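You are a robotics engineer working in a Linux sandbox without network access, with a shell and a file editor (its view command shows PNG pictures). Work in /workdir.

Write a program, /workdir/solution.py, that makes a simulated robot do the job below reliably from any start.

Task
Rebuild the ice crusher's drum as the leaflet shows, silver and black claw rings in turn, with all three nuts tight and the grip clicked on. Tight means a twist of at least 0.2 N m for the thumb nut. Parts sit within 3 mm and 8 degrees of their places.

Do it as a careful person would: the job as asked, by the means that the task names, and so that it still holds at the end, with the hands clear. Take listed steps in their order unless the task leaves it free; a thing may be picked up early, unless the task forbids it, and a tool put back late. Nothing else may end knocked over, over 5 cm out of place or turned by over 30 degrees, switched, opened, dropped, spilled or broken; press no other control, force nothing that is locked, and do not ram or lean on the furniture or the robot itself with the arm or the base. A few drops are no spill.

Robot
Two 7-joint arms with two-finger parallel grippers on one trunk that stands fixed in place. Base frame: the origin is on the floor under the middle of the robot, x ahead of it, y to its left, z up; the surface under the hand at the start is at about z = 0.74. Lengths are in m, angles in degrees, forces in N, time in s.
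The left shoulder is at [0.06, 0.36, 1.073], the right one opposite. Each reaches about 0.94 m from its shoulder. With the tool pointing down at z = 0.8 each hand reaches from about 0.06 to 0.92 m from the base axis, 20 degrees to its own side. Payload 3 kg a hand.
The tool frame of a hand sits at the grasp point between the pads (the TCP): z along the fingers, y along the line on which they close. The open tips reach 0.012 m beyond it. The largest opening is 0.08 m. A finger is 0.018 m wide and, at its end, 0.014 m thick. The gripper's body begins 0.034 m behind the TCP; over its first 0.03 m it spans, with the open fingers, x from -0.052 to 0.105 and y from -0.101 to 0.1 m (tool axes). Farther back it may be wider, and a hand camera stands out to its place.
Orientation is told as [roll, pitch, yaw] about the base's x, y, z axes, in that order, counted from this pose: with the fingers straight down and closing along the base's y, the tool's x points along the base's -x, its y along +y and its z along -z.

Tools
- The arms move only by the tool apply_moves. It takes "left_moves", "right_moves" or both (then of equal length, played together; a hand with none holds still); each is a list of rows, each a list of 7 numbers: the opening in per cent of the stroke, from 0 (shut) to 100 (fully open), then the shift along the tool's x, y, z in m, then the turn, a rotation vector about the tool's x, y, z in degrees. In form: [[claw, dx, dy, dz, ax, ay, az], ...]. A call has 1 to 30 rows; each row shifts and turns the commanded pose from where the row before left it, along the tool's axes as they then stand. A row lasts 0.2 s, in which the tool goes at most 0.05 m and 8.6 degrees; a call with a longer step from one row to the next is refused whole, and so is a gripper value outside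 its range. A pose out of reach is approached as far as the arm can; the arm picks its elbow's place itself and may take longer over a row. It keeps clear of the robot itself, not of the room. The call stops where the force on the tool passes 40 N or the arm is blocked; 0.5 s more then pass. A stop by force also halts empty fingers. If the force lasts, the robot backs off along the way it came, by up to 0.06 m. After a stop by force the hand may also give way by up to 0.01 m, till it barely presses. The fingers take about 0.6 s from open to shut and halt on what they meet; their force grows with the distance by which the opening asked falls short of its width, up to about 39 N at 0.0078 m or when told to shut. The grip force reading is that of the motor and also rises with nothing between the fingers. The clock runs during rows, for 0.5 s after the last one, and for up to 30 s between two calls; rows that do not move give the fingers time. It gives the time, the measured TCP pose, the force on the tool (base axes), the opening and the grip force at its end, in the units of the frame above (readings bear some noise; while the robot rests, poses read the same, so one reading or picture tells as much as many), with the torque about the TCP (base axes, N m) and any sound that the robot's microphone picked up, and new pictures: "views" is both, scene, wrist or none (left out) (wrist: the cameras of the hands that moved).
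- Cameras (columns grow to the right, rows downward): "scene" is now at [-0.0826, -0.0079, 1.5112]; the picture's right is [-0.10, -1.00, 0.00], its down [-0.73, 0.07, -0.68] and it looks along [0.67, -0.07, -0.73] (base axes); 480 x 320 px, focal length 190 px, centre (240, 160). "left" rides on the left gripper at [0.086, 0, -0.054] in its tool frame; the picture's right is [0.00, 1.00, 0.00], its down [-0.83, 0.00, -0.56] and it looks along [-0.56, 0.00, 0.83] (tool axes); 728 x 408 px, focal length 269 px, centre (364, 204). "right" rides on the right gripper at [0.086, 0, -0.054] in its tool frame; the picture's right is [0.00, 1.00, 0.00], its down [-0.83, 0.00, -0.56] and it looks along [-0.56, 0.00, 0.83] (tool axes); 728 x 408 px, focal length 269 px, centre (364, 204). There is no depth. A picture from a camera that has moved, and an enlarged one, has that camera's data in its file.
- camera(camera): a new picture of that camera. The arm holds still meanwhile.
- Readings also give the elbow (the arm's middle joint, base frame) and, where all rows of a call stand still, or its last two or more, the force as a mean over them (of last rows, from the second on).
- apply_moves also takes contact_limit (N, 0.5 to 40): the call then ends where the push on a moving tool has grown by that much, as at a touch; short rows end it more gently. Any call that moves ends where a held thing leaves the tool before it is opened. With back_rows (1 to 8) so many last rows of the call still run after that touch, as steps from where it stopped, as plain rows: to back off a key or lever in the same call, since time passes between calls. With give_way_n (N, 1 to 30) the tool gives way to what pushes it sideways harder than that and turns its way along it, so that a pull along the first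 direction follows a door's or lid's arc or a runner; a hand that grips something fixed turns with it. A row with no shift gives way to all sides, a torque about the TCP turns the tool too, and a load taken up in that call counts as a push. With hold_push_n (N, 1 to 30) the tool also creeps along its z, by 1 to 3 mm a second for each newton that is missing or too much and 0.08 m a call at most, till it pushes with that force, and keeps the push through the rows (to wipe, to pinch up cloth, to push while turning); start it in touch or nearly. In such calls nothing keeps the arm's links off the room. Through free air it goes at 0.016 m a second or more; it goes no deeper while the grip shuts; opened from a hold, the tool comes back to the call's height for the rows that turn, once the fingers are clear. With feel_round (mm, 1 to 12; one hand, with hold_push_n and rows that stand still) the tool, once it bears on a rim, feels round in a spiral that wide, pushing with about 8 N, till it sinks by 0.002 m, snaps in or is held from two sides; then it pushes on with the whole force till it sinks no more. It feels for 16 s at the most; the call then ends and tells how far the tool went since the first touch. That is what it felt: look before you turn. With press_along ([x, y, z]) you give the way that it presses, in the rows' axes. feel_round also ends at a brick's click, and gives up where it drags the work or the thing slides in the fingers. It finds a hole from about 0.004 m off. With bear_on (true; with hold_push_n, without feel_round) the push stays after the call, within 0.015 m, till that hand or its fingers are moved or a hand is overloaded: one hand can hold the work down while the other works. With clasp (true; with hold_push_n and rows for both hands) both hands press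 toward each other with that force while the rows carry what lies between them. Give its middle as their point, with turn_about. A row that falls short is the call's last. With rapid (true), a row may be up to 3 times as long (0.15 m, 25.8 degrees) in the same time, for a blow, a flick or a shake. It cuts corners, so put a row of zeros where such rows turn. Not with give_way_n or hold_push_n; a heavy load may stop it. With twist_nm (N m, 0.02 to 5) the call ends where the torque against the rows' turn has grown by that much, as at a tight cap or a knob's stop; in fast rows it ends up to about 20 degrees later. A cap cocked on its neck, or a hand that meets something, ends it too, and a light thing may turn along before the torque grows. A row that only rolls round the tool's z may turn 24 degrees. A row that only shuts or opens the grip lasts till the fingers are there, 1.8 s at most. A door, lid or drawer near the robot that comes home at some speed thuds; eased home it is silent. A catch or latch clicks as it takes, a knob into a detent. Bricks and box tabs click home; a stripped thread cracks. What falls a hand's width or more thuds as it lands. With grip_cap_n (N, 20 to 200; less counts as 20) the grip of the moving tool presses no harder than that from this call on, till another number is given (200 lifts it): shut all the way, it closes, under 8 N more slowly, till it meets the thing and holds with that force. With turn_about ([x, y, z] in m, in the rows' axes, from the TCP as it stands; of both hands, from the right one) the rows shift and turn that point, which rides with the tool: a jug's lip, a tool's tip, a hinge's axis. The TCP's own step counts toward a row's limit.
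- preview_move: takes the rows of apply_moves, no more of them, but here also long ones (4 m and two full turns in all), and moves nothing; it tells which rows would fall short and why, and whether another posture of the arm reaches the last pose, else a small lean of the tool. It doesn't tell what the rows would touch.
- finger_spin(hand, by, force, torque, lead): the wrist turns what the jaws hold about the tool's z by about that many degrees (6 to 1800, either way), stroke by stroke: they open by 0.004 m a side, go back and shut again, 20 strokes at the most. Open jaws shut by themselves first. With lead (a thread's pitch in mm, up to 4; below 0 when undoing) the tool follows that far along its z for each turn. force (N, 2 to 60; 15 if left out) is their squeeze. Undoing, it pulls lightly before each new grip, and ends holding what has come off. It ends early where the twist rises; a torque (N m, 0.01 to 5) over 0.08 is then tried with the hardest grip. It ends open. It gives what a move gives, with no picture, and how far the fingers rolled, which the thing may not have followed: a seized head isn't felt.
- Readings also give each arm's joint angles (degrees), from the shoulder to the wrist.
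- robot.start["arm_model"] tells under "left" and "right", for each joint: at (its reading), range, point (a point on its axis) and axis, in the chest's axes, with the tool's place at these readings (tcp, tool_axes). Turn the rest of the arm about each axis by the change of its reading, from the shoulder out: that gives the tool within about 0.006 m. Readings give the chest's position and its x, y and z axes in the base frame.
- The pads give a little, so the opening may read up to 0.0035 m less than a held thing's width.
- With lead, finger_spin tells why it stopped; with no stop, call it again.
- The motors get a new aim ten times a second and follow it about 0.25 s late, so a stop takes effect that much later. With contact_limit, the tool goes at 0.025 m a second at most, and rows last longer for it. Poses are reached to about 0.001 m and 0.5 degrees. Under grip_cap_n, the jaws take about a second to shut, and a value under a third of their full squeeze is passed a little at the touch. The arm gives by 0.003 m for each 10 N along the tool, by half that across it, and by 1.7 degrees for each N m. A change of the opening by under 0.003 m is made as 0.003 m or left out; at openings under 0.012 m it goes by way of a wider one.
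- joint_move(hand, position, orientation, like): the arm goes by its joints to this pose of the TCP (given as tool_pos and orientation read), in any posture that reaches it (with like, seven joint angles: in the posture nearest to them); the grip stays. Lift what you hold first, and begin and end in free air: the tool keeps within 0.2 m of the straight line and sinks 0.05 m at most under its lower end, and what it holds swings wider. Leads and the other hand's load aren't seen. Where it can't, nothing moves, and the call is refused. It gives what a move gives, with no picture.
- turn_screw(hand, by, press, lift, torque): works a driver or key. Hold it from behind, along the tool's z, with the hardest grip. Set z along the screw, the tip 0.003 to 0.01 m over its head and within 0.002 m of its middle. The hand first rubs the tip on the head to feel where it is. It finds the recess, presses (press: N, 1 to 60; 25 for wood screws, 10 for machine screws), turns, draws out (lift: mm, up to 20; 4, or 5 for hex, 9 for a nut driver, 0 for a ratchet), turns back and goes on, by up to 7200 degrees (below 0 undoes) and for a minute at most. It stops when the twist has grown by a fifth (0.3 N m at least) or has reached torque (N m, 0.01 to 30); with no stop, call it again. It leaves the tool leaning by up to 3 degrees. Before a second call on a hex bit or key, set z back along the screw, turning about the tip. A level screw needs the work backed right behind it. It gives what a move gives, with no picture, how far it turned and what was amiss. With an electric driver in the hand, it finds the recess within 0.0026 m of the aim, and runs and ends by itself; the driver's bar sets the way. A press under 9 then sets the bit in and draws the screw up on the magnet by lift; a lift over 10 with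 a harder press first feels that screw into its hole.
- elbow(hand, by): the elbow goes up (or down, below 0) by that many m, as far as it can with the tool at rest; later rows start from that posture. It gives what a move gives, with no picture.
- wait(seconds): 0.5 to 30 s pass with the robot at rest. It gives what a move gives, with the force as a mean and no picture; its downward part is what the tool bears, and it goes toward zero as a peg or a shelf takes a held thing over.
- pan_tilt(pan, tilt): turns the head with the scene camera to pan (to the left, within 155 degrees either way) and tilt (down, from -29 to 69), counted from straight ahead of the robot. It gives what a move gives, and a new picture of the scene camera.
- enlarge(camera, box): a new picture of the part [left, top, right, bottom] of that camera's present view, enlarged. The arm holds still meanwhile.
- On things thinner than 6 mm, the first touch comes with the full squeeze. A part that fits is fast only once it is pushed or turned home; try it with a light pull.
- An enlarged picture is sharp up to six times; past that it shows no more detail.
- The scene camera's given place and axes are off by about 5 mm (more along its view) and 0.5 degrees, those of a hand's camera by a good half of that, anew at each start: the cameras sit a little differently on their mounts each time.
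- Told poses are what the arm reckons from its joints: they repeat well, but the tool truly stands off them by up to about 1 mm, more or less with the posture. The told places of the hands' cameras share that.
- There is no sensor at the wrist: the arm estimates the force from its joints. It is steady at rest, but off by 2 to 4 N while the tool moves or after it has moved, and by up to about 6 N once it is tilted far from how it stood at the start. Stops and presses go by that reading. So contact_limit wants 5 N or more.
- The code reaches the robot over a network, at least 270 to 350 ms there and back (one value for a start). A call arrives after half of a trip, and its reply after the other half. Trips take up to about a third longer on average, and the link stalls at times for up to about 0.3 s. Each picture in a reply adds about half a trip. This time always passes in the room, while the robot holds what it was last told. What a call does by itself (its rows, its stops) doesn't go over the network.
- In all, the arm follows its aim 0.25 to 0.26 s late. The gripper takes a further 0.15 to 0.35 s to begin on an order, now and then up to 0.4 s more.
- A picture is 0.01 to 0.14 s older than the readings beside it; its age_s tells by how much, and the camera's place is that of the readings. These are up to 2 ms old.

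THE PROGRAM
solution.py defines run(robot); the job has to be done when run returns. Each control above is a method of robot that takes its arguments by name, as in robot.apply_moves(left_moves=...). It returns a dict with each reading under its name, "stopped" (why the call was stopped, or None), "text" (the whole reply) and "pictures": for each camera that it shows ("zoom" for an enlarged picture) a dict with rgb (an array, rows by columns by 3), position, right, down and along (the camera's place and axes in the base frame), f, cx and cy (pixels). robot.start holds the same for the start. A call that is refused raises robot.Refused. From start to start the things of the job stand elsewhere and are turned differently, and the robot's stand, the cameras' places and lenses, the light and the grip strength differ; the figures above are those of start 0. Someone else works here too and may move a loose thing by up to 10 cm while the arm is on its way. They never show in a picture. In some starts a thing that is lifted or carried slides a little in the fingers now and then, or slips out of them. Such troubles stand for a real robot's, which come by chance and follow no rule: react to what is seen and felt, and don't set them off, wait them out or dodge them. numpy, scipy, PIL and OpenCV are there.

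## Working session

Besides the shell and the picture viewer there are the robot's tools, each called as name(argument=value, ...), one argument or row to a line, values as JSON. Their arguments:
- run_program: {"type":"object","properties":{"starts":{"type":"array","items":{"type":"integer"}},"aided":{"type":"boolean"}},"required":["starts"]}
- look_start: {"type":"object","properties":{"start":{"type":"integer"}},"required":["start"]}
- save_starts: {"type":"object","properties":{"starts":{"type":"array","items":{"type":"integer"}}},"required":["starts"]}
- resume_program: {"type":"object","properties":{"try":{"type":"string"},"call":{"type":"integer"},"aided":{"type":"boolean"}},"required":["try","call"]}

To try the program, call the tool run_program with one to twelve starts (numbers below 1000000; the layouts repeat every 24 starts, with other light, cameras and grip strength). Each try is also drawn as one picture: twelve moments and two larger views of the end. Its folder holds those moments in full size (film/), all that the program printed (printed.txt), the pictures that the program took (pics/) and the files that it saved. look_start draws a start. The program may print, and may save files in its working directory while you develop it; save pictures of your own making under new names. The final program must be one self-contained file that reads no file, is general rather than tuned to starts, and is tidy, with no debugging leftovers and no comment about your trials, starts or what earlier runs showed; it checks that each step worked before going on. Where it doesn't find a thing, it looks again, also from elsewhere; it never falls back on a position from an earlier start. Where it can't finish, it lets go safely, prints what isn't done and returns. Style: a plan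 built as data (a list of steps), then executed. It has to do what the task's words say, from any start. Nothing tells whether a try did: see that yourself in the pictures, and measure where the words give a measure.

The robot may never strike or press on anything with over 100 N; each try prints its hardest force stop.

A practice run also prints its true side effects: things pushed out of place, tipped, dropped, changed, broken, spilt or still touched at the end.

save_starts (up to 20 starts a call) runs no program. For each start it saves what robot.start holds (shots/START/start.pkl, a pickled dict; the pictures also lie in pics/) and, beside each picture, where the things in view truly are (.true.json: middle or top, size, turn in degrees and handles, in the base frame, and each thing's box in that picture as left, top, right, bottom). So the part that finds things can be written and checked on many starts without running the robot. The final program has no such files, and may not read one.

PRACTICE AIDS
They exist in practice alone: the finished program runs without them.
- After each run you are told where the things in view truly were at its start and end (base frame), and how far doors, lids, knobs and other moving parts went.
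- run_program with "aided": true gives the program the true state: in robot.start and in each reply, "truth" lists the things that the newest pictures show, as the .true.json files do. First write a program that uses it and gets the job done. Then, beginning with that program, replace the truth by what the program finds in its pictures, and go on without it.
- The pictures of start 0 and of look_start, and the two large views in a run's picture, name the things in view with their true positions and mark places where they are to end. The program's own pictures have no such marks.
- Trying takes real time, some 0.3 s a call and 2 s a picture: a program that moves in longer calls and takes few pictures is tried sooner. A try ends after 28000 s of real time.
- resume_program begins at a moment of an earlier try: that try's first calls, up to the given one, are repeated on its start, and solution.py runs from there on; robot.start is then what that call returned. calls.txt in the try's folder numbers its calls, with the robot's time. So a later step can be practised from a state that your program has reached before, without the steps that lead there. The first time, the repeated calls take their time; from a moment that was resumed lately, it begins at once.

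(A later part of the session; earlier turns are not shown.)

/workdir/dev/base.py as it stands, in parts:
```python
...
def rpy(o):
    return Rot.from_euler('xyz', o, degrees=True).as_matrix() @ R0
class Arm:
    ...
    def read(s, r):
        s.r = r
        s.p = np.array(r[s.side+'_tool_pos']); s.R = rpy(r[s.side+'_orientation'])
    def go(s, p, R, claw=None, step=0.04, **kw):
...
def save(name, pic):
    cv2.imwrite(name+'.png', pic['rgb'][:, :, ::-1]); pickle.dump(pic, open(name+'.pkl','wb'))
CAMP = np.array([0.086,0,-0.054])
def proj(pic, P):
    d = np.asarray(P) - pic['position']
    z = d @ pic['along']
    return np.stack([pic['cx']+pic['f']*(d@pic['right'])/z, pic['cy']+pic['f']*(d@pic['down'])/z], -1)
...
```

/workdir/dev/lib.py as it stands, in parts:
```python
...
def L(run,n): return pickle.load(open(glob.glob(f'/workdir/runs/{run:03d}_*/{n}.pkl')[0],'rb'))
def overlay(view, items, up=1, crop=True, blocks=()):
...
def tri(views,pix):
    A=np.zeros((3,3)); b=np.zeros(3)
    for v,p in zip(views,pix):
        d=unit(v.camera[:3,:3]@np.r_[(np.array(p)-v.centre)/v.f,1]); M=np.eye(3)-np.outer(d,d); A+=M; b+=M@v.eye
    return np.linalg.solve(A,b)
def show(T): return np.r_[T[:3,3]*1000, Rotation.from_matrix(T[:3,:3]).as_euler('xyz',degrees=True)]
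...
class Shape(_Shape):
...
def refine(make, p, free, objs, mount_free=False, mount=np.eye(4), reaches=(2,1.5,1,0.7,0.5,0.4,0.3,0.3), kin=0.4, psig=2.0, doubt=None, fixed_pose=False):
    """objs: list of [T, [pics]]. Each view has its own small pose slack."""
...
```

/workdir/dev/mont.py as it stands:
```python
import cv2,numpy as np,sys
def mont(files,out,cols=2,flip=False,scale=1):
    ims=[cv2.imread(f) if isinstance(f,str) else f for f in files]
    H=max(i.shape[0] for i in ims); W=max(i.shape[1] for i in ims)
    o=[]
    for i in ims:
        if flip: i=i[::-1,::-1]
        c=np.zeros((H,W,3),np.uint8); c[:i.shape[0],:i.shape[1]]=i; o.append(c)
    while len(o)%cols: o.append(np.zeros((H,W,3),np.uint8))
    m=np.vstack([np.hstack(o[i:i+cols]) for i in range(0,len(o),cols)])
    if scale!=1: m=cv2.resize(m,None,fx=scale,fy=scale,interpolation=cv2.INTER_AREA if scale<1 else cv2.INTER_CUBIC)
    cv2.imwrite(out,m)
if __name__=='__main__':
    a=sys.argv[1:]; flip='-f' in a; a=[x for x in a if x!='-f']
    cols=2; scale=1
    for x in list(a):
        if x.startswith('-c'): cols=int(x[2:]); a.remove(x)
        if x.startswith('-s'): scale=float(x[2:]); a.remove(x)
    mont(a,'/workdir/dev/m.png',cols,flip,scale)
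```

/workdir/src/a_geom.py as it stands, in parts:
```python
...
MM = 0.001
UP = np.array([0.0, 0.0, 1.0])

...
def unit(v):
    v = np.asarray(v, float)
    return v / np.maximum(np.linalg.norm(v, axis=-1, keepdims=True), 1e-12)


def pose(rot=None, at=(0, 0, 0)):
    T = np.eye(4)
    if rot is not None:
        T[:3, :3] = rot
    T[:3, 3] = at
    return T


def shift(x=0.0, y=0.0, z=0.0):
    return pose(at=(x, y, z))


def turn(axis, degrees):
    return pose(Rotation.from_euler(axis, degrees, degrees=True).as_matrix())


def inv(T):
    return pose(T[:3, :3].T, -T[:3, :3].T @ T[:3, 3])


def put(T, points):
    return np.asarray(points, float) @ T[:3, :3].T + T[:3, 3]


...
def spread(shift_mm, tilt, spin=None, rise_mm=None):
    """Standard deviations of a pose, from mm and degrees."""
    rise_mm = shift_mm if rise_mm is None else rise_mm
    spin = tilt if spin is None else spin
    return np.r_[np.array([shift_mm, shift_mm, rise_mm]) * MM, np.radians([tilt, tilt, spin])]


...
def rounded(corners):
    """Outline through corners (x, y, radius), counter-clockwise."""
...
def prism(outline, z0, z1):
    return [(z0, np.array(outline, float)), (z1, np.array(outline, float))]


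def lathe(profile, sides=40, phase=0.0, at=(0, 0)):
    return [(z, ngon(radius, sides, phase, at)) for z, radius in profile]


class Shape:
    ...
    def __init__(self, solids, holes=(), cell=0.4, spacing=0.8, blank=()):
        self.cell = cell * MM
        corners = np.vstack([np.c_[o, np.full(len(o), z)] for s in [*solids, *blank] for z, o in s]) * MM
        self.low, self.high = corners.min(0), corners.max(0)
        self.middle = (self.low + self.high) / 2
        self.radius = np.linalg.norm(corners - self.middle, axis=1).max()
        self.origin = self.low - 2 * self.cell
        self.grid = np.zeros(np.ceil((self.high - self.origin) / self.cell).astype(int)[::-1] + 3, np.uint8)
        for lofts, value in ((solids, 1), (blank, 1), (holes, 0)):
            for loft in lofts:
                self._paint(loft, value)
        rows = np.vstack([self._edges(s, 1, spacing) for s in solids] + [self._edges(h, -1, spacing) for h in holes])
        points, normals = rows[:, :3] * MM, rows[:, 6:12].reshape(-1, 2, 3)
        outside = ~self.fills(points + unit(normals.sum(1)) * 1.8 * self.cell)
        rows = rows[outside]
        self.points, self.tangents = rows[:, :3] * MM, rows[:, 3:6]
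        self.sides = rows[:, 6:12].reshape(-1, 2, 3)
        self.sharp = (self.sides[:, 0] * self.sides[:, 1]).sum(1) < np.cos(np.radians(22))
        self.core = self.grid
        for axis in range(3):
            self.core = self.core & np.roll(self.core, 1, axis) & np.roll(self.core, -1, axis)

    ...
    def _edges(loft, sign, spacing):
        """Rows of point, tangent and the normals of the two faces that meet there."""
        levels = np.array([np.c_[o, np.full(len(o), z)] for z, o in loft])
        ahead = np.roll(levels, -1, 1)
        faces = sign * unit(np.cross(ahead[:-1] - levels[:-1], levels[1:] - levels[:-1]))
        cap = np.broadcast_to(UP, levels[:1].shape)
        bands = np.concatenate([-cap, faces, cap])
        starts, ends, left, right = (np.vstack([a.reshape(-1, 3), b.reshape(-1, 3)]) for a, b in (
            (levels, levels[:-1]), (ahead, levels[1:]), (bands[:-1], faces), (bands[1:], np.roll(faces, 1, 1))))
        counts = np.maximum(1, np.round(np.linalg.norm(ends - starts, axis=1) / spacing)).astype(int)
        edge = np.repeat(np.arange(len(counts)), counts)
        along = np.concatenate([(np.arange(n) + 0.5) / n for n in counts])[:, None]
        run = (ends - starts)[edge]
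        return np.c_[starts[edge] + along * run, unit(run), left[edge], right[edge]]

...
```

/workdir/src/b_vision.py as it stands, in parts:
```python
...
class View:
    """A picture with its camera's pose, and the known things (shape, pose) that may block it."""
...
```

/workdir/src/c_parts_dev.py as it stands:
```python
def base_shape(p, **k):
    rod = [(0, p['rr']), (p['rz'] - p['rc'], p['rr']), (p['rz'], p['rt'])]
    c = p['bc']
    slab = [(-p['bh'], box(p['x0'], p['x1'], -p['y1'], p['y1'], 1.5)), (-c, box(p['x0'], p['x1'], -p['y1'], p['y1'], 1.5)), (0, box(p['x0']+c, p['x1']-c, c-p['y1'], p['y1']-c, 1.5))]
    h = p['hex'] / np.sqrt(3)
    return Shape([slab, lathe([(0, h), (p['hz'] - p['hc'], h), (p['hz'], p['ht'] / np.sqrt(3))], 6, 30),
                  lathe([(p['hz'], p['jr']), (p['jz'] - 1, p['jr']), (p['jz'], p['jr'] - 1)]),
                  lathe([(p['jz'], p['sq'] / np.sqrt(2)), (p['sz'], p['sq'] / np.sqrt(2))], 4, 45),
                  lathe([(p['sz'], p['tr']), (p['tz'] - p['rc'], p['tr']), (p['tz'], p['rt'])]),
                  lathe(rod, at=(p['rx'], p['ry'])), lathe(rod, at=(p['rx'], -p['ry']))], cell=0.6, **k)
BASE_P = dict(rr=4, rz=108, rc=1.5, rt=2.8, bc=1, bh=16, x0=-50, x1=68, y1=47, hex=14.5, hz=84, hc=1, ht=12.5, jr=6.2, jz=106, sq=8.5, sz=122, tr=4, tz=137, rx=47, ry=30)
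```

View /workdir/dev/m.png

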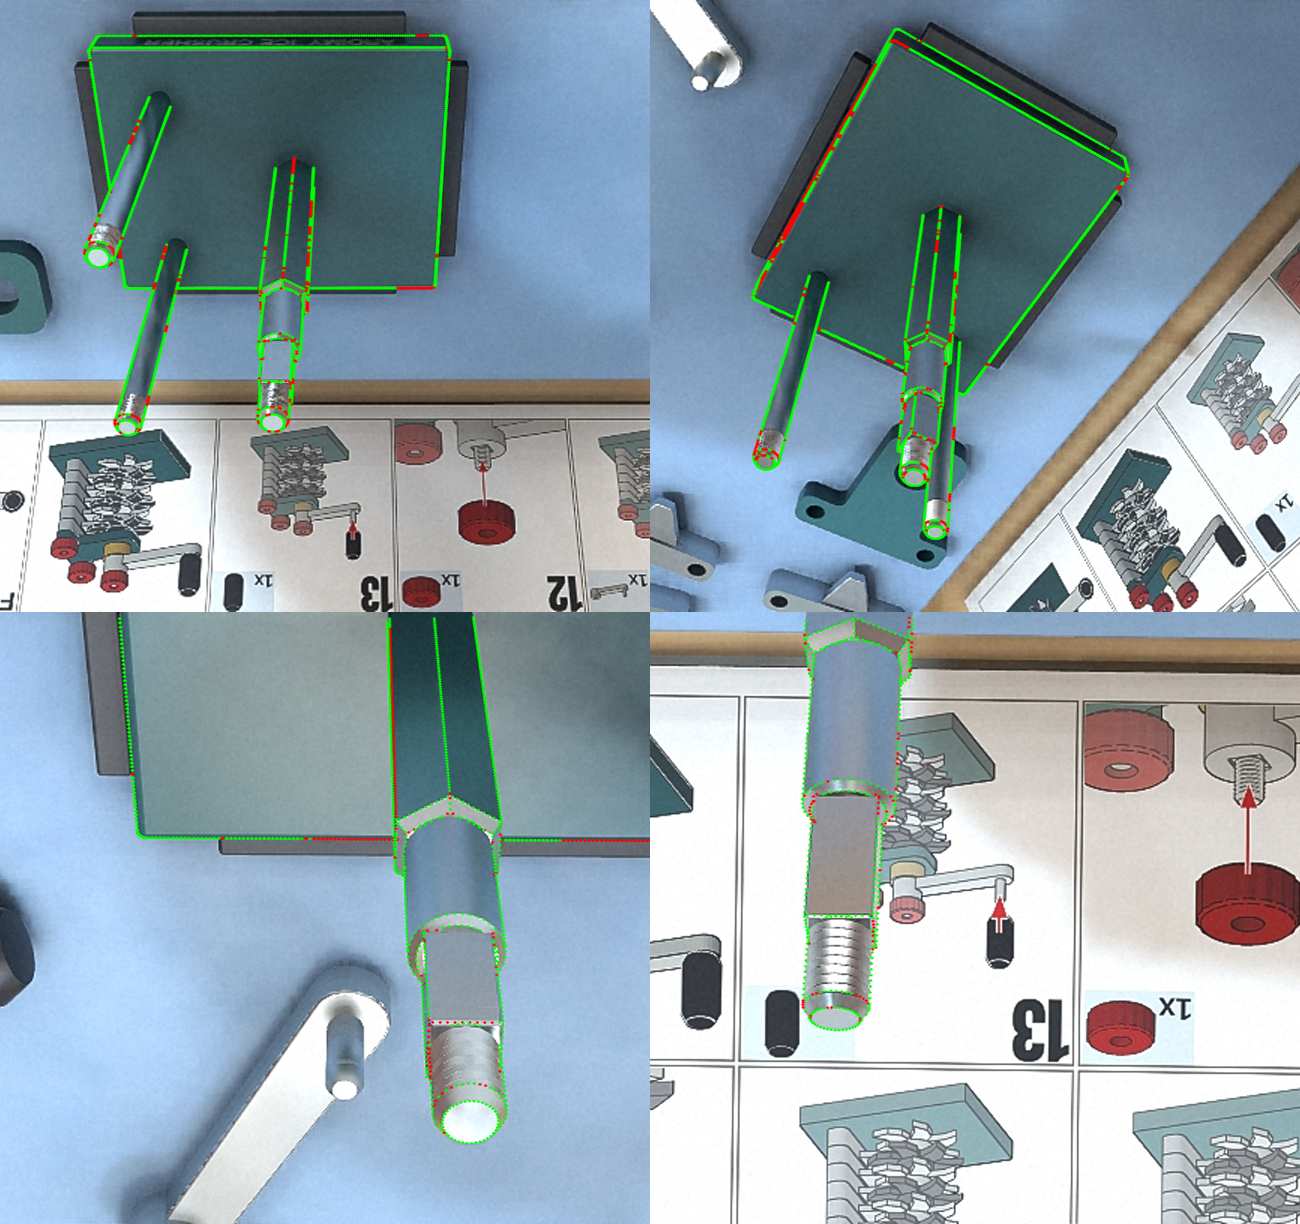

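```bash
cd /workdir; cat dev/base.py > solution.py; cat >> solution.py <<'EOF'
def run(robot):
    A = Arm(robot, 'right'); B = Arm(robot, 'left')
    B.go([0.35,0.5,1.15], rpy([0,0,0]))
    def shots(A,P,lst,nm,zoom):
        for i,(pitch,yaw,dist) in enumerate(lst):
            R = rpy([0,pitch,yaw]); al = R @ np.array([-0.5625,0,0.8268])
            A.go(np.array(P) - al*dist - R@CAMP, R)
            r = robot.wait(seconds=0.5); A.read(r)
            pic = dict(position=A.p+A.R@CAMP, right=A.R@[0,1,0], down=A.R@[-0.8268,0,-0.5625], along=A.R@[-0.5625,0,0.8268], f=268.9,cx=364,cy=204)
            u,v = proj(pic,P); w,h=364/zoom,204/zoom
            r = robot.enlarge(camera=A.side, box=[u-w,v-h,u+w,v+h]); pic=r['pictures']['zoom']; save('%s%d'%(nm,i),pic)
    A.go([0.5,-0.1,0.95], rpy([0,20,0]))
    for c in (100,60,30):
        A.go([0.58,-0.1,0.85], rpy([0,20,0]), claw=c); r=robot.wait(seconds=1); print(r['right_grip_width'])
        for j,bx in enumerate(([204,230,524,408],[214,270,374,360],[354,270,514,360])):
            pic=robot.enlarge(camera='right', box=bx)['pictures']['zoom']; pic['w']=r['right_grip_width']; save('f%d_%d'%(c,j),pic)
    A.claw=100
    V=[(-15,0,0.2),(15,0,0.2),(0,60,0.2),(0,120,0.2),(0,-55,0.2)]
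    shots(A,[0.531,-0.25,0.76],V,'comb',3.3)
    shots(A,[0.602,-0.149,0.76],V[:3],'nut',6)
    shots(A,[0.474,-0.076,0.752],V,'bush',6)
    shots(A,[0.574,0,0.765],V,'crank',2.6)
    shots(A,[0.529,0.167,0.76],V,'black',3.8)
    shots(A,[0.625,0.06,0.762],[V[0],V[1],(0,-70,0.2),(-15,-60,0.2)],'grip',5)
    A.go([0.55,0.1,1.0], rpy([0,0,0]))
    shots(A,[0.77,0.155,0.76],[(-15,0,0.25),(0,-30,0.25),(-10,-50,0.25)],'silver',4.5)
    A.go([0.6,0.0,1.05], rpy([0,0,0]));  A.go([0.65,-0.2,1.05], rpy([0,0,0]))
    shots(A,[0.763,-0.179,0.76],[(-15,0,0.25),(10,0,0.25),(0,60,0.25),(0,100,0.25)],'plate',3.8)
EOF
```

```text
(no output)
```

run_program(
  starts=[0],
  aided=true,
)

```text
start 0: the program ran to its end; ended at 175 s after 122 calls; force stops 0; side effects: none; picture: runs/007_start0/film.png
truly, at the start (base frame, m): silver claw ring middle [0.562, 0.31, 0.757], turned 13.0 degrees; comb piece middle [0.531, -0.25, 0.759], turned -66.0 degrees; black claw ring middle [0.668, 0.155, 0.759], turned -73.0 degrees; comb piece middle [0.54, -0.383, 0.759], turned 97.0 degrees; silver claw ring middle [0.815, 0.288, 0.759], turned -88.0 degrees; comb piece middle [0.668, -0.259, 0.759], turned -92.0 degrees; black claw ring middle [0.529, 0.167, 0.759], turned 13.0 degrees; comb piece middle [0.672, -0.332, 0.759], turned 99.0 degrees; silver claw ring middle [0.77, 0.155, 0.759], turned -22.0 degrees; comb piece middle [0.772, -0.259, 0.759], turned -86.0 degrees; black claw ring middle [0.693, 0.297, 0.759], turned 17.0 degrees; comb piece middle [0.77, -0.358, 0.759], turned -120.0 degrees; top plate middle [0.763, -0.179, 0.757], turned -90.0 degrees; brass bush middle [0.474, -0.076, 0.751], turned -75.0 degrees; crank arm middle [0.574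, 0.0, 0.767], turned 149.0 degrees; thumb nut middle [0.602, -0.149, 0.758], turned 123.0 degrees
truly, at the end (base frame, m): silver claw ring middle [0.562, 0.31, 0.757], turned 13.0 degrees; comb piece middle [0.531, -0.25, 0.759], turned -66.0 degrees; black claw ring middle [0.668, 0.155, 0.759], turned -73.0 degrees; comb piece middle [0.54, -0.383, 0.759], turned 97.0 degrees; silver claw ring middle [0.815, 0.288, 0.759], turned -88.0 degrees; comb piece middle [0.668, -0.259, 0.759], turned -92.0 degrees; black claw ring middle [0.529, 0.167, 0.759], turned 13.0 degrees; comb piece middle [0.672, -0.332, 0.759], turned 99.0 degrees; silver claw ring middle [0.77, 0.155, 0.759], turned -22.0 degrees; comb piece middle [0.772, -0.259, 0.759], turned -86.0 degrees; black claw ring middle [0.693, 0.297, 0.759], turned 17.0 degrees; comb piece middle [0.77, -0.358, 0.759], turned -120.0 degrees; top plate middle [0.763, -0.179, 0.757], turned -90.0 degrees; brass bush middle [0.474, -0.076, 0.751], turned -75.0 degrees; crank arm middle [0.574, 0.0, 0.767], turned 149.0 degrees; thumb nut middle [0.602, -0.149, 0.758], turned 123.0 degrees
left [0.3502 0.4997 1.1502] [-0.3, -0.2, -0.1] None
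right [ 0.4997 -0.0996  0.9498] [-0.2, 19.8, -0.1] None
right [ 0.5798 -0.1004  0.8495] [-0.1, 20.3, 0.0] None
0.08
right [ 0.5799 -0.1003  0.8504] [-0.1, 20.1, -0.1] None
0.048
right [ 0.5808 -0.0993  0.8505] [0.3, 19.6, 0.0] None
0.0239
right [ 0.4771 -0.2499  0.8598] [0.1, -14.9, 0.0] None
right [ 0.5334 -0.2494  0.8743] [-0.2, 15.2, 0.2] None
right [ 0.5173 -0.2738  0.871 ] [0.0, -0.3, 60.2] None
right [ 0.5445 -0.2733  0.8714] [0.0, -0.1, 119.9] None
right [ 0.5157 -0.2281  0.871 ] [0.0, -0.3, -55.2] None
right [ 0.5483 -0.1489  0.861 ] [-0.3, -15.1, 0.0] None
right [ 0.6054 -0.149   0.874 ] [0.1, 15.1, 0.2] None
right [ 0.5887 -0.1722  0.8717] [0.3, 0.0, 60.1] None
right [ 0.4196 -0.0765  0.8524] [0.2, -15.3, -0.1] None
right [ 0.4768 -0.075   0.8661] [-0.4, 15.3, -0.2] None
right [ 0.461  -0.0993  0.8637] [0.1, 0.0, 60.0] None
right [ 0.4873 -0.098   0.8631] [-0.2, 0.1, 120.3] None
right [ 0.4591 -0.0544  0.8634] [0.0, -0.2, -55.1] None
right [5.193e-01 1.000e-04 8.663e-01] [0.1, -14.9, 0.3] None
right [ 5.764e-01 -2.000e-04  8.787e-01] [-0.1, 15.1, 0.1] None
right [ 0.5605 -0.0224  0.8769] [0.0, -0.4, 60.1] None
right [ 0.5872 -0.0239  0.8754] [0.0, 0.0, 119.9] None
right [0.5595 0.0214 0.8761] [-0.3, 0.1, -55.2] None
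right [0.4748 0.1673 0.8597] [-0.1, -15.0, -0.1] None
right [0.5312 0.1675 0.8746] [0.2, 14.8, 0.4] None
right [0.5156 0.144  0.872 ] [0.0, 0.1, 60.0] None
right [0.5429 0.1439 0.8716] [0.0, 0.3, 120.1] None
right [0.5136 0.1893 0.8716] [0.0, 0.4, -55.1] None
right [0.5702 0.0589 0.8637] [-0.3, -15.0, -0.1] None
right [0.6279 0.0605 0.8769] [0.2, 14.9, -0.1] None
right [0.6168 0.0853 0.8732] [-0.4, -0.1, -70.1] None
right [0.5973 0.1062 0.8629] [0.4, -14.9, -60.2] None
right [0.5495 0.1014 0.9998] [-0.2, 0.0, 0.3] None
right [0.6785 0.1536 0.8939] [0.0, -14.8, -0.3] None
right [0.6975 0.1667 0.9018] [0.8, -8.6, -13.8] None
right [0.6975 0.1668 0.9017] [0.9, -8.6, -14.2] None
right [ 6.0010e-01 -6.0000e-04  1.0509e+00] [0.3, 0.0, 0.0] None
right [ 0.6497 -0.1994  1.0501] [-0.1, 0.1, 0.1] None
right [ 0.6713 -0.1794  0.8943] [0.0, -14.7, 0.2] None
right [ 0.7356 -0.179   0.9206] [-0.3, 9.9, 0.0] None
right [ 0.7359 -0.2258  0.9127] [-0.2, 0.0, 59.9] None
right [ 0.7722 -0.2329  0.9125] [0.2, -0.2, 100.4] None
```

```bash
cd /workdir/runs/007_start0; python3 ../../dev/mont.py f30_0.png f100_0.png f30_1.png f30_2.png grip2.png grip3.png
```

```text
(no output)
```

View /workdir/dev/m.png

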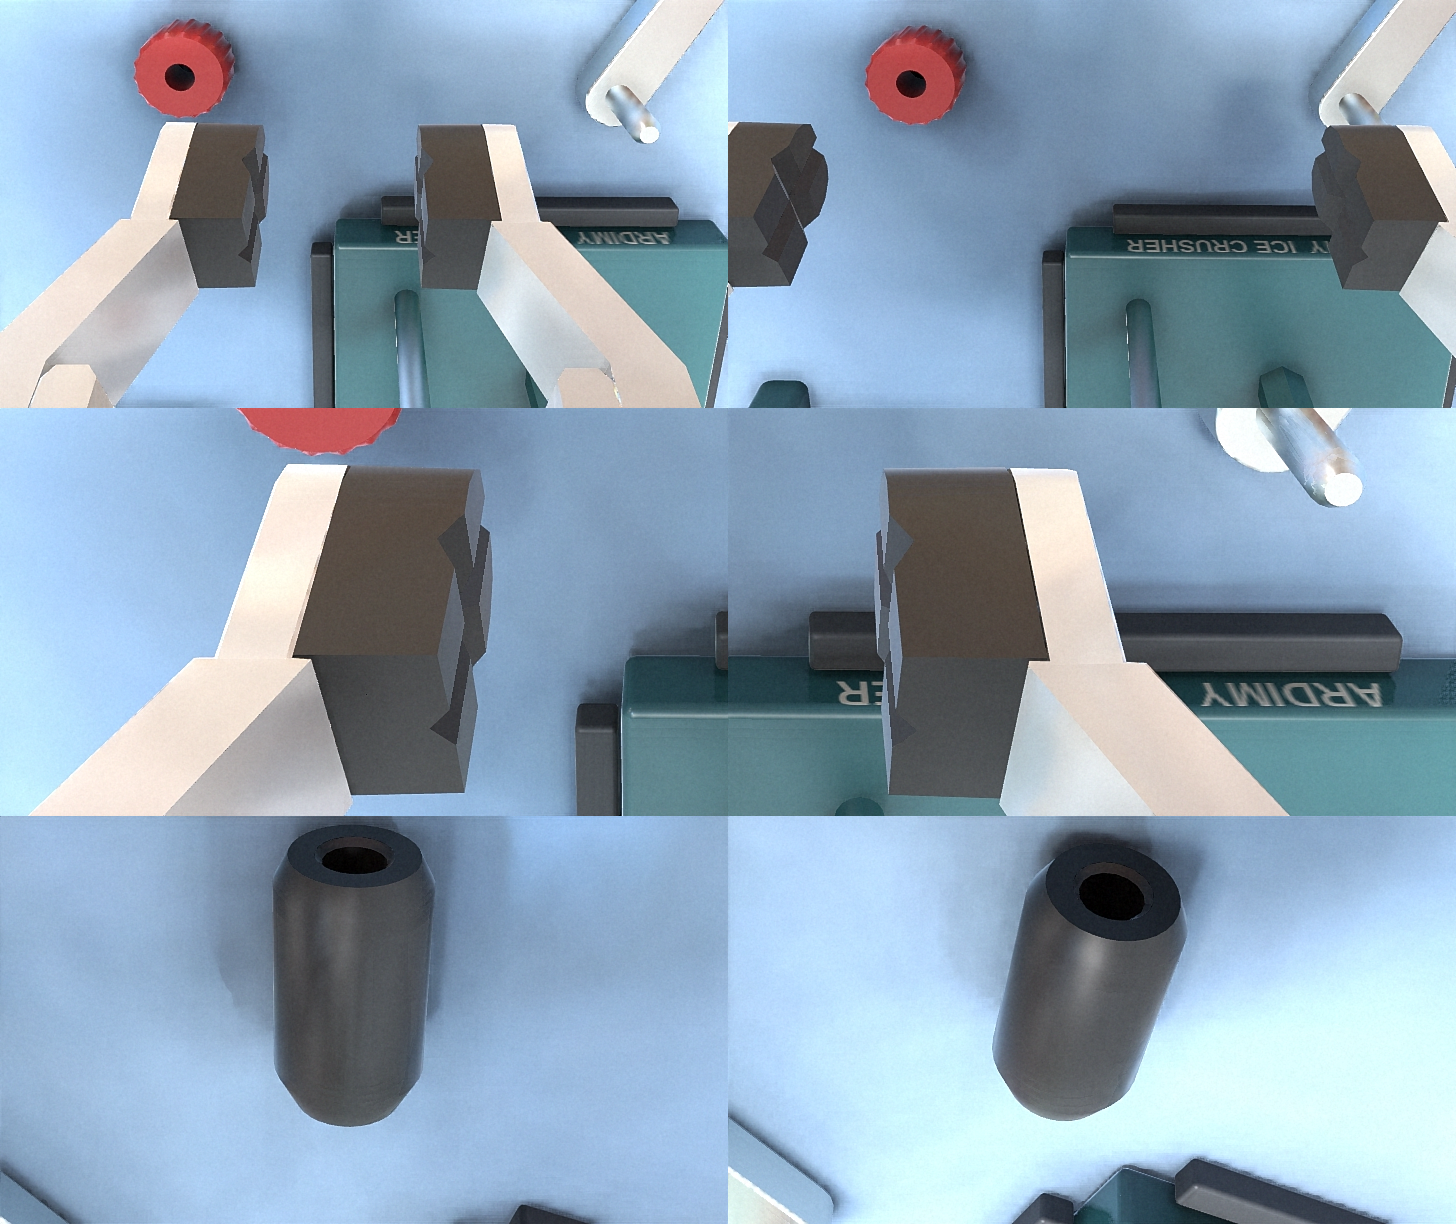

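```bash
cd /workdir; cat >> src/c_parts_dev.py <<'EOF'
def ring_shape(p, phase=0, **k):
    claw = np.array([[p['x%d'%i], p['y%d'%i]] for i in range(6)])
    star = np.vstack([put(turn('z', a+phase), np.c_[claw, np.zeros(6)])[:, :2] for a in range(0, 360, 60)])
    return Shape([prism(star, 0, p['t']), lathe([(p['t'], p['r']), (p['h'] - p['c'], p['r']), (p['h'], p['r'] - p['c'])])],
                 [lathe([(0, p['af'] / np.sqrt(3)), (p['h'], p['af'] / np.sqrt(3))], 6, 30)], **k)
pts = np.array([(6.3,11.2),(8.1,19.8),(3.7,29.0),(-7.8,33.4),(-5.1,24.5),(-5.6,11.0)])/1.02
RING_P = dict(t=5, r=13, h=14, c=0.6, af=14.8, **{'x%d'%i: pts[i,0] for i in range(6)}, **{'y%d'%i: pts[i,1] for i in range(6)})
def comb_shape(p, **k):
    tooth = rounded([(-p['w'], p['a'], 0), (-p['tx'], p['b'], 1), (-p['tx'], -p['c'], 1), (-p['w'], -p['d'], 0)])
    return Shape([prism(box(-p['w'], p['w'], -p['l'], p['l'], p['cr']), 0, p['h']), prism(tooth, p['t0'], p['t1'])],
                 [lathe([(0, p['hr']), (p['h'], p['hr'])], at=(0, y)) for y in (-p['y'], p['y'])], **k)
COMB_P = dict(w=8, l=37.7, cr=6.5, h=14, a=15.2, b=3.8, c=3.8, d=9.5, tx=30.7, t0=7.5, t1=12.5, hr=4.5, y=30)
def plate_shape(p, **k):
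    half = [(p['x1'], p['e'], p['re']), (p['x2'], p['e'], p['re']), (p['x2'], p['w'], p['ri']), (p['x0'], p['w'], p['rb'])]
    return Shape([prism(rounded(half + [(x, -y, r) for x, y, r in half[::-1]]), 0, p['h'])],
                 [lathe([(0, p['hr']), (p['h'], p['hr'])], at=(p['x'], y)) for y in (-p['y'], p['y'])] + [lathe([(0, p['br']), (p['h'], p['br'])])], **k)
PLATE_P = dict(x0=-20, x1=56, x2=38, e=39, w=20, re=6, ri=3, rb=10, h=10, hr=4.5, br=10.3, x=47, y=30)
def bush_shape(p, **k):
    return Shape([lathe([(-p['s'], p['sr'] - p['c']), (p['c'] - p['s'], p['sr']), (0, p['sr'])]), lathe([(0, p['r']), (p['h'], p['r'])])],
                 [lathe([(-p['s'], p['b'] + p['bc']), (p['bc'] - p['s'], p['b']), (p['h'], p['b'])])], **k)
BUSH_P = dict(s=9, sr=10, c=1, r=14, h=13, b=6.4, bc=0.8)
def nut_shape(p, **k):
    return Shape([lathe([(0, p['t']), (p['c'], p['r']), (p['h'] - p['c'], p['r']), (p['h'], p['t'])])], [lathe([(0, p['b']), (p['h'], p['b'])])], **k)
NUT_P = dict(t=12.5, c=0.8, r=13.3, h=12, b=4.3)
def crank_shape(p, **k):
    arm = rounded([(-9, p['w0'], 0), (-p['l'], p['w1'], p['cr']), (-p['l'], -p['w1'], p['cr']), (-9, -p['w0'], 0)])
    return Shape([prism(arm, p['a0'], p['a1']), lathe([(0, p['r']), (p['h'], p['r'])]),
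                  lathe([(p['a1'], p['pr']), (p['pz'] - p['pc'], p['pr']), (p['pz'], p['pt'])], at=(-p['px'], 0))],
                 [lathe([(0, p['sq'] / np.sqrt(2)), (p['h'], p['sq'] / np.sqrt(2))], 4, 45)], **k)
CRANK_P = dict(w0=7, w1=8.4, l=89, cr=7.5, a0=0, a1=10, r=12, h=18, pr=4, pz=30, pc=1.5, pt=2.7, px=80, sq=8.9)
def grip_shape(p, **k):
    return Shape([lathe([(0, p['r0']), (p['c0'], p['r']), (p['h'] - p['c1'], p['r']), (p['h'], p['r1'])])], [lathe([(0, p['b'] + 0.8), (0.8, p['b']), (21, p['b'])])], **k)
GRIP_P = dict(r0=8.5, c0=3, r=10.5, h=38, c1=5, r1=7, b=4.2)
def jaws_shape(p, w=23.9, **k):
    pad = rounded([(p['x'], -p['z1'], p['r']), (p['x'], p['z0'], 0), (-p['x'], p['z0'], 0), (-p['x'], -p['z1'], p['r'])])
    back = rounded([(p['bx'], -p['bz'], p['r']), (p['bx'], p['z0'], 0), (-p['bx'], p['z0'], 0), (-p['bx'], -p['bz'], p['r'])])
    a, b, c = w / 2 + p['g'], w / 2 + p['t'], w / 2 + p['u']
    return Shape([prism(pad, a, b), prism(pad, -b, -a), prism(back, b, c), prism(back, -c, -b)], **k)
JAWS_P = dict(x=9, z1=12, z0=6, r=3, g=0, t=10, u=14.3, bx=8.8, bz=12)
JAWS_T = pose(np.array([[1,0,0],[0,0,1],[0,-1,0]]))
EOF
cat > dev/t3.py <<'EOF'
from lib import *
pics=[L(6,f'R_z{i}') for i in range(9)]+[L(6,f'Rt_z{i}') for i in range(5)]
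p,mount,T=pickle.load(open('base1.pkl','rb'))
for k in p: p[k]*=1.0145
p.update(ry=30,bh=14,bc=0.05); mount[2,3]=0.0045; T[2,3]=0.766
objs=[[T,pics]]
p,mount,allv,slack=refine(base_shape,p,[k for k in p if k not in('bh','bc','ry')],objs,True,mount,reaches=(2,1.5,1,0.7,0.5,0.4),kin=0.6,doubt=spread(5,0.01,5))
pickle.dump((p,mount,objs[0][0]),open('base2.pkl','wb'))
P=lambda x,y,z,yaw,R=np.eye(4): pose(at=(x,y,z))@turn('z',yaw)@R
out=[]
def do(name,make,p,T,n,free=None,fix=()):
    objs=[[T,[L(7,f'{name}{i}') for i in range(n)]]]; print('==',name)
    refine(make,p,[],objs,False,mount,reaches=(4,3,2),kin=0.4,doubt=spread(5,1,8))
    q,_,allv,sl=refine(make,p,free or [k for k in p if k not in fix],objs,False,mount,reaches=(2.5,2,1.5,1,0.7,0.5,0.4,0.3),kin=0.3,doubt=spread(5,1,5))
    sh=make(q); out.extend(overlay(allv[j][1],[(sh,objs[0][0])],1) for j in (0,2)); pickle.dump(q,open(name+'_p.pkl','wb'))
do('comb',comb_shape,COMB_P,P(0.531,-0.25,0.752,-66)@shift(0.0115),5,fix=('y',))
do('black',ring_shape,RING_P,P(0.529,0.167,0.752,13),5,fix=('h','x0','y5'))
do('plate',plate_shape,PLATE_P,P(0.763,-0.179,0.752,-90)@shift(-0.018),4,fix=('y',))
do('bush',bush_shape,BUSH_P,P(0.474,-0.076,0.753,0,turn('x',180)),5,fix=('r',))
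do('nut',nut_shape,NUT_P,P(0.602,-0.149,0.752,0),3)
do('crank',crank_shape,CRANK_P,P(0.574,0,0.752,149)@shift(0.0385),5,fix=('a0',))
mont(out,'m.png',4)
EOF
cd dev; time python3 t3.py
```

```text
rr=3.97(0.00), rz=105.56(0.07), rc=1.70(0.03), rt=3.00(0.01), x0=-54.81(0.03), x1=69.64(0.03), y1=49.48(0.02), hex=14.04(0.01), hz=84.09(0.08), hc=2.00(0.05), ht=11.56(0.04), jr=6.00(0.01), jz=107.81(0.08), sq=8.31(0.01), sz=125.41(0.08), tr=4.00(0.01), tz=137.54(0.08), rx=47.00(0.02)
mount [ 3.67  1.11  4.9  -0.12 -0.2  -0.24] score [0.76 0.86 0.81 0.84 0.81 0.77 0.75 0.78 0.8  0.92 0.84 0.84 0.87 0.83]
pose [708.19 -36.27 765.78   0.12   0.04 -90.01]
== comb

mount [ 3.67  1.11  4.9  -0.12 -0.2  -0.24] score [0.84 0.72 0.68 0.75 0.76]
pose [ 535.86 -261.91  752.57    0.18   -0.72  -65.89]
w=8.05(0.01), l=38.03(0.02), cr=6.14(0.04), h=13.98(0.03), a=15.78(0.04), b=4.05(0.04), c=3.85(0.03), d=9.73(0.03), tx=30.66(0.03), t0=6.88(0.05), t1=11.55(0.04), hr=4.58(0.01)
mount [ 3.67  1.11  4.9  -0.12 -0.2  -0.24] score [0.96 0.9  0.91 0.87 0.93]
pose [ 536.14 -261.68  751.84    0.13    0.07  -65.91]
== black

mount [ 3.67  1.11  4.9  -0.12 -0.2  -0.24] score [0.83 0.85 0.87 0.85 0.88]
pose [528.78 165.44 752.87   0.07  -0.12  13.19]
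t=4.89(0.01), r=13.11(0.01), c=0.64(0.01), af=14.77(0.02), x1=7.85(0.03), x2=2.94(0.04), x3=-8.40(0.04), x4=-5.34(0.03), x5=-5.89(0.02), y0=11.46(0.04), y1=19.61(0.03), y2=29.02(0.03), y3=33.15(0.03), y4=24.58(0.05)
mount [ 3.67  1.11  4.9  -0.12 -0.2  -0.24] score [0.89 0.88 0.91 0.9  0.91]
pose [529.36 165.63 751.24   0.05  -0.06  12.38]
== plate

mount [ 3.67  1.11  4.9  -0.12 -0.2  -0.24] score [0.89 0.81 0.88 0.89]
pose [ 763.15 -161.7   752.32    0.28   -0.    -90.06]
x0=-20.03(0.03), x1=56.04(0.03), x2=37.97(0.03), e=39.04(0.02), w=20.03(0.01), re=6.23(0.06), ri=4.15(0.08), rb=10.03(0.06), h=9.94(0.02), hr=4.59(0.01), br=10.32(0.01), x=47.01(0.03)
mount [ 3.67  1.11  4.9  -0.12 -0.2  -0.24] score [0.89 0.82 0.89 0.89]
pose [ 763.14 -161.65  752.22    0.13    0.05  -90.  ]
== bush

mount [ 3.67  1.11  4.9  -0.12 -0.2  -0.24] score [0.49 0.32 0.53 0.57 0.49]
pose [474.73 -77.97 752.81 179.76  -0.3   -0.96]
s=9.00(0.02), sr=10.01(0.01), c=1.01(0.01), h=12.97(0.03), b=6.40(0.01), bc=0.88(0.01)
mount [ 3.67  1.11  4.9  -0.12 -0.2  -0.24] score [0.96 0.95 0.9  0.86 0.91]
pose [ 474.64  -77.94  752.95 -179.99   -0.07   -2.  ]
== nut

mount [ 3.67  1.11  4.9  -0.12 -0.2  -0.24] score [0.46 0.49 0.39]
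pose [ 601.61 -150.75  752.83   -0.09   -0.45   -0.64]
t=12.56(0.04), c=1.33(0.03), r=13.69(0.04), h=12.78(0.06), b=4.34(0.02)
mount [ 3.67  1.11  4.9  -0.12 -0.2  -0.24] score [0.71 0.56 0.69]
pose [ 602.03 -150.54  751.18    0.01    0.27    3.24]
== crank

mount [ 3.67  1.11  4.9  -0.12 -0.2  -0.24] score [0.72 0.62 0.73 0.53 0.72]
pose [539.85  18.37 752.26  -0.15  -0.14 149.51]
w0=7.22(0.02), w1=8.86(0.02), l=89.96(0.14), cr=8.11(0.13), a1=9.02(0.04), r=12.04(0.02), h=17.95(0.06), pr=4.01(0.01), pz=29.71(0.07), pc=2.54(0.08), pt=2.51(0.02), px=80.18(0.12), sq=9.03(0.03)
mount [ 3.67  1.11  4.9  -0.12 -0.2  -0.24] score [0.86 0.84 0.89 0.85 0.91]
pose [540.01  18.45 751.87  -0.15   0.14 149.53]
real	0m15.719s
user	0m28.721s
sys	0m0.435s
```

View /workdir/dev/m.png

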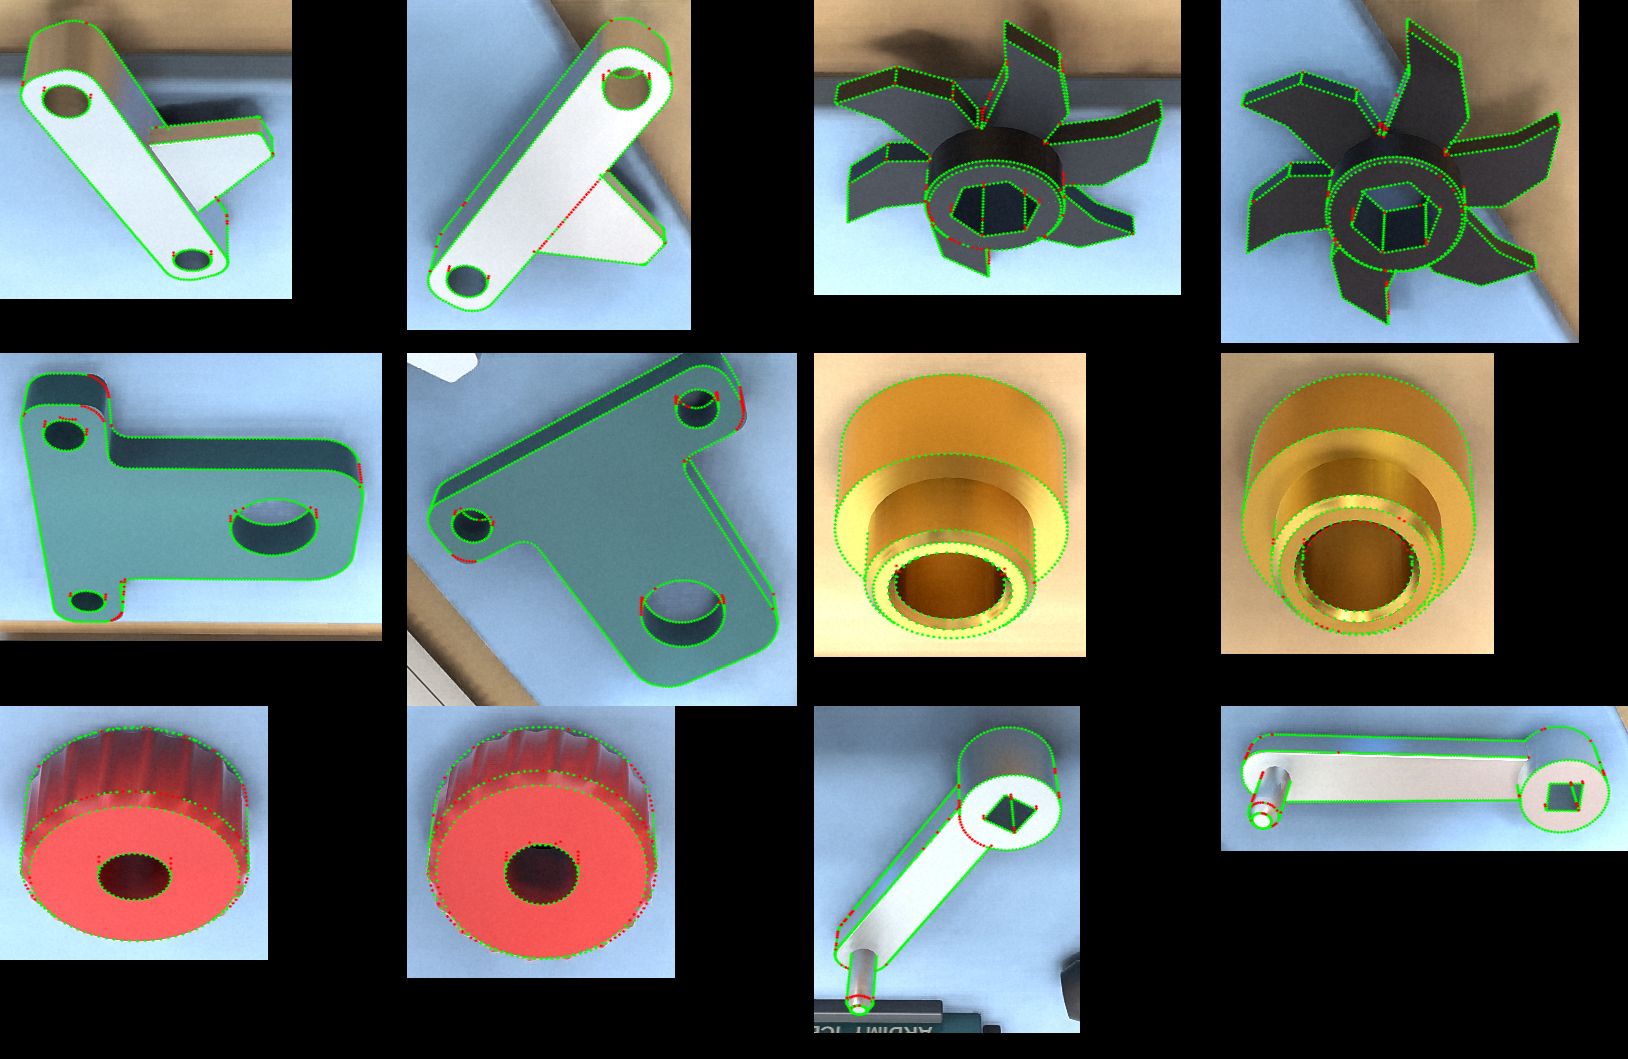

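```bash
cd /workdir; python3 - <<'EOF'
p='src/a_geom.py'; s=open(p).read()
s=s.replace("""        return np.c_[starts[edge] + along * run, unit(run), left[edge], right[edge]]""","""        rows = np.c_[starts[edge] + along * run, unit(run), left[edge], right[edge]]
        return rows if sign > 0 else rows[(left * right).sum(1)[edge] < SHARP]""")
s=s.replace("< np.cos(np.radians(22))","< SHARP").replace("UP = np.array","SHARP = np.cos(np.radians(22))\nUP = np.array")
open(p,'w').write(s)
p='src/c_parts_dev.py'; s=open(p).read()
s=s.replace("(p['x2'], p['e'], p['re'])","(p['x2'], p['e'], p.get('rf',4))").replace("PLATE_P = dict(","PLATE_P = dict(rf=4,")
s=s.replace("put(turn('z', a+phase)","put(turn('z', a+p.get('ph',0))")
open(p,'w').write(s)
EOF
cat > dev/t4.py <<'EOF'
from lib import *
p,mount,T=pickle.load(open('base2.pkl','rb'))
P=lambda x,y,z,yaw,R=np.eye(4): pose(at=(x,y,z))@turn('z',yaw)@R
out=[]
def do(name,make,p,T,n,free=None,fix=(),r0=(4,3,2),d=spread(5,1,8)):
    objs=[[T,[L(7,f'{name}{i}') for i in range(n)]]]; print('==',name)
    refine(make,p,[],objs,False,mount,reaches=r0,kin=0.4,doubt=d)
    q,_,allv,sl=refine(make,p,free or [k for k in p if k not in fix],objs,False,mount,reaches=(2.5,2,1.5,1,0.7,0.5,0.4,0.3),kin=0.3,doubt=spread(5,1,5))
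    sh=make(q); out.extend(overlay(allv[j][1],[(sh,objs[0][0])],1) for j in (0,2)); pickle.dump(q,open(name+'_p.pkl','wb'))
bp=pickle.load(open('black_p.pkl','rb')); bp['ph']=0
do('black',ring_shape,bp,P(0.529,0.167,0.752,13),5,free=['ph'])
do('silver',ring_shape,dict(bp,ph=30),P(0.77,0.155,0.752,-22),2,free=['ph','af','t','r'])
do('plate',plate_shape,PLATE_P,P(0.763,-0.179,0.752,-90)@shift(-0.018),4,fix=('y',))
vs=[View(L(7,f'grip{i}'),mount) for i in (2,3)]
a=tri(vs,[(354,857-816),(1112-728,893-816)]); print(a)
vs=[View(L(7,f'grip{i}'),mount) for i in (2,)]
d=vs[0].camera[:3,:3]@np.r_[(np.array([354,41])-vs[0].centre)/vs[0].f,1]; a=vs[0].eye+d*(0.7625-vs[0].eye[2])/d[2]; print(a)
do('grip',grip_shape,GRIP_P,P(*a,-72,turn('y',90)),4,r0=(6,5,4,3,2))
# pads
CAM=pose(np.array([[0,-0.8268,-0.5625],[1,0,0],[0,-0.5625,0.8268]]),(0.086,0,-0.054))
for c in (30,60,100):
    pics=[L(7,f'f{c}_{j}') for j in range(3)]; w=pics[0]['w']*1000
    told=View(pics[0]).told; tool=told@inv(CAM)
    mk=lambda p,**k: jaws_shape(p,w,**k)
    objs=[[tool@JAWS_T,pics[:1]]]
    refine(mk,JAWS_P,[],objs,False,mount,reaches=(3,2,1.5),kin=0.001,doubt=spread(3,0.01))
    q,_,allv,sl=refine(mk,JAWS_P,[k for k in JAWS_P if k not in ('g','z1')],objs,False,mount,reaches=(1.5,1,0.7,0.5,0.4,0.3),kin=0.001,doubt=spread(3,0.01))
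    print('jaws in tool',show(inv(tool)@objs[0][0]@inv(JAWS_T)))
    if c!=100: out.append(overlay(allv[0][1],[(mk(q),objs[0][0])],1))
mont(out[2:4]+out[6:],'m.png',3)
EOF
cd dev; time python3 t4.py
```

```text
== black

mount [ 3.67  1.11  4.9  -0.12 -0.2  -0.24] score [0.89 0.88 0.91 0.89 0.91]
pose [529.35 165.62 751.33   0.05  -0.08  12.39]
ph=-0.30(0.09)
mount [ 3.67  1.11  4.9  -0.12 -0.2  -0.24] score [0.89 0.89 0.92 0.9  0.92]
pose [529.36 165.63 751.23   0.05  -0.06  12.67]
== silver

mount [ 3.67  1.11  4.9  -0.12 -0.2  -0.24] score [0.87 0.88]
pose [770.77 153.67 751.37   0.13  -0.08 -22.18]
ph=29.87(0.16), af=14.72(0.03), t=4.92(0.01), r=13.08(0.01)
mount [ 3.67  1.11  4.9  -0.12 -0.2  -0.24] score [0.88 0.89]
pose [770.67 153.68 751.46   0.09  -0.11 -22.03]Traceback (most recent call last):
  File "/workdir/dev/t4.py", line 12, in <module>
    do('silver',ring_shape,dict(bp,ph=30),P(0.77,0.155,0.752,-22),2,free=['ph','af','t','r'])
    ~~^^^^^^^^^^^^^^^^^^^^^^^^^^^^^^^^^^^^^^^^^^^^^^^^^^^^^^^^^^^^^^^^^^^^^^^^^^^^^^^^^^^^^^^
  File "/workdir/dev/t4.py", line 9, in do
    sh=make(q); out.extend(overlay(allv[j][1],[(sh,objs[0][0])],1) for j in (0,2)); pickle.dump(q,open(name+'_p.pkl','wb'))
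                ~~~~~~~~~~^^^^^^^^^^^^^^^^^^^^^^^^^^^^^^^^^^^^^^^^^^^^^^^^^^^^^^^^
  File "/workdir/dev/t4.py", line 9, in <genexpr>
    sh=make(q); out.extend(overlay(allv[j][1],[(sh,objs[0][0])],1) for j in (0,2)); pickle.dump(q,open(name+'_p.pkl','wb'))
                                   ~~~~^^^
IndexError: list index out of range

real	0m3.298s
user	0m5.381s
sys	0m0.092s
```

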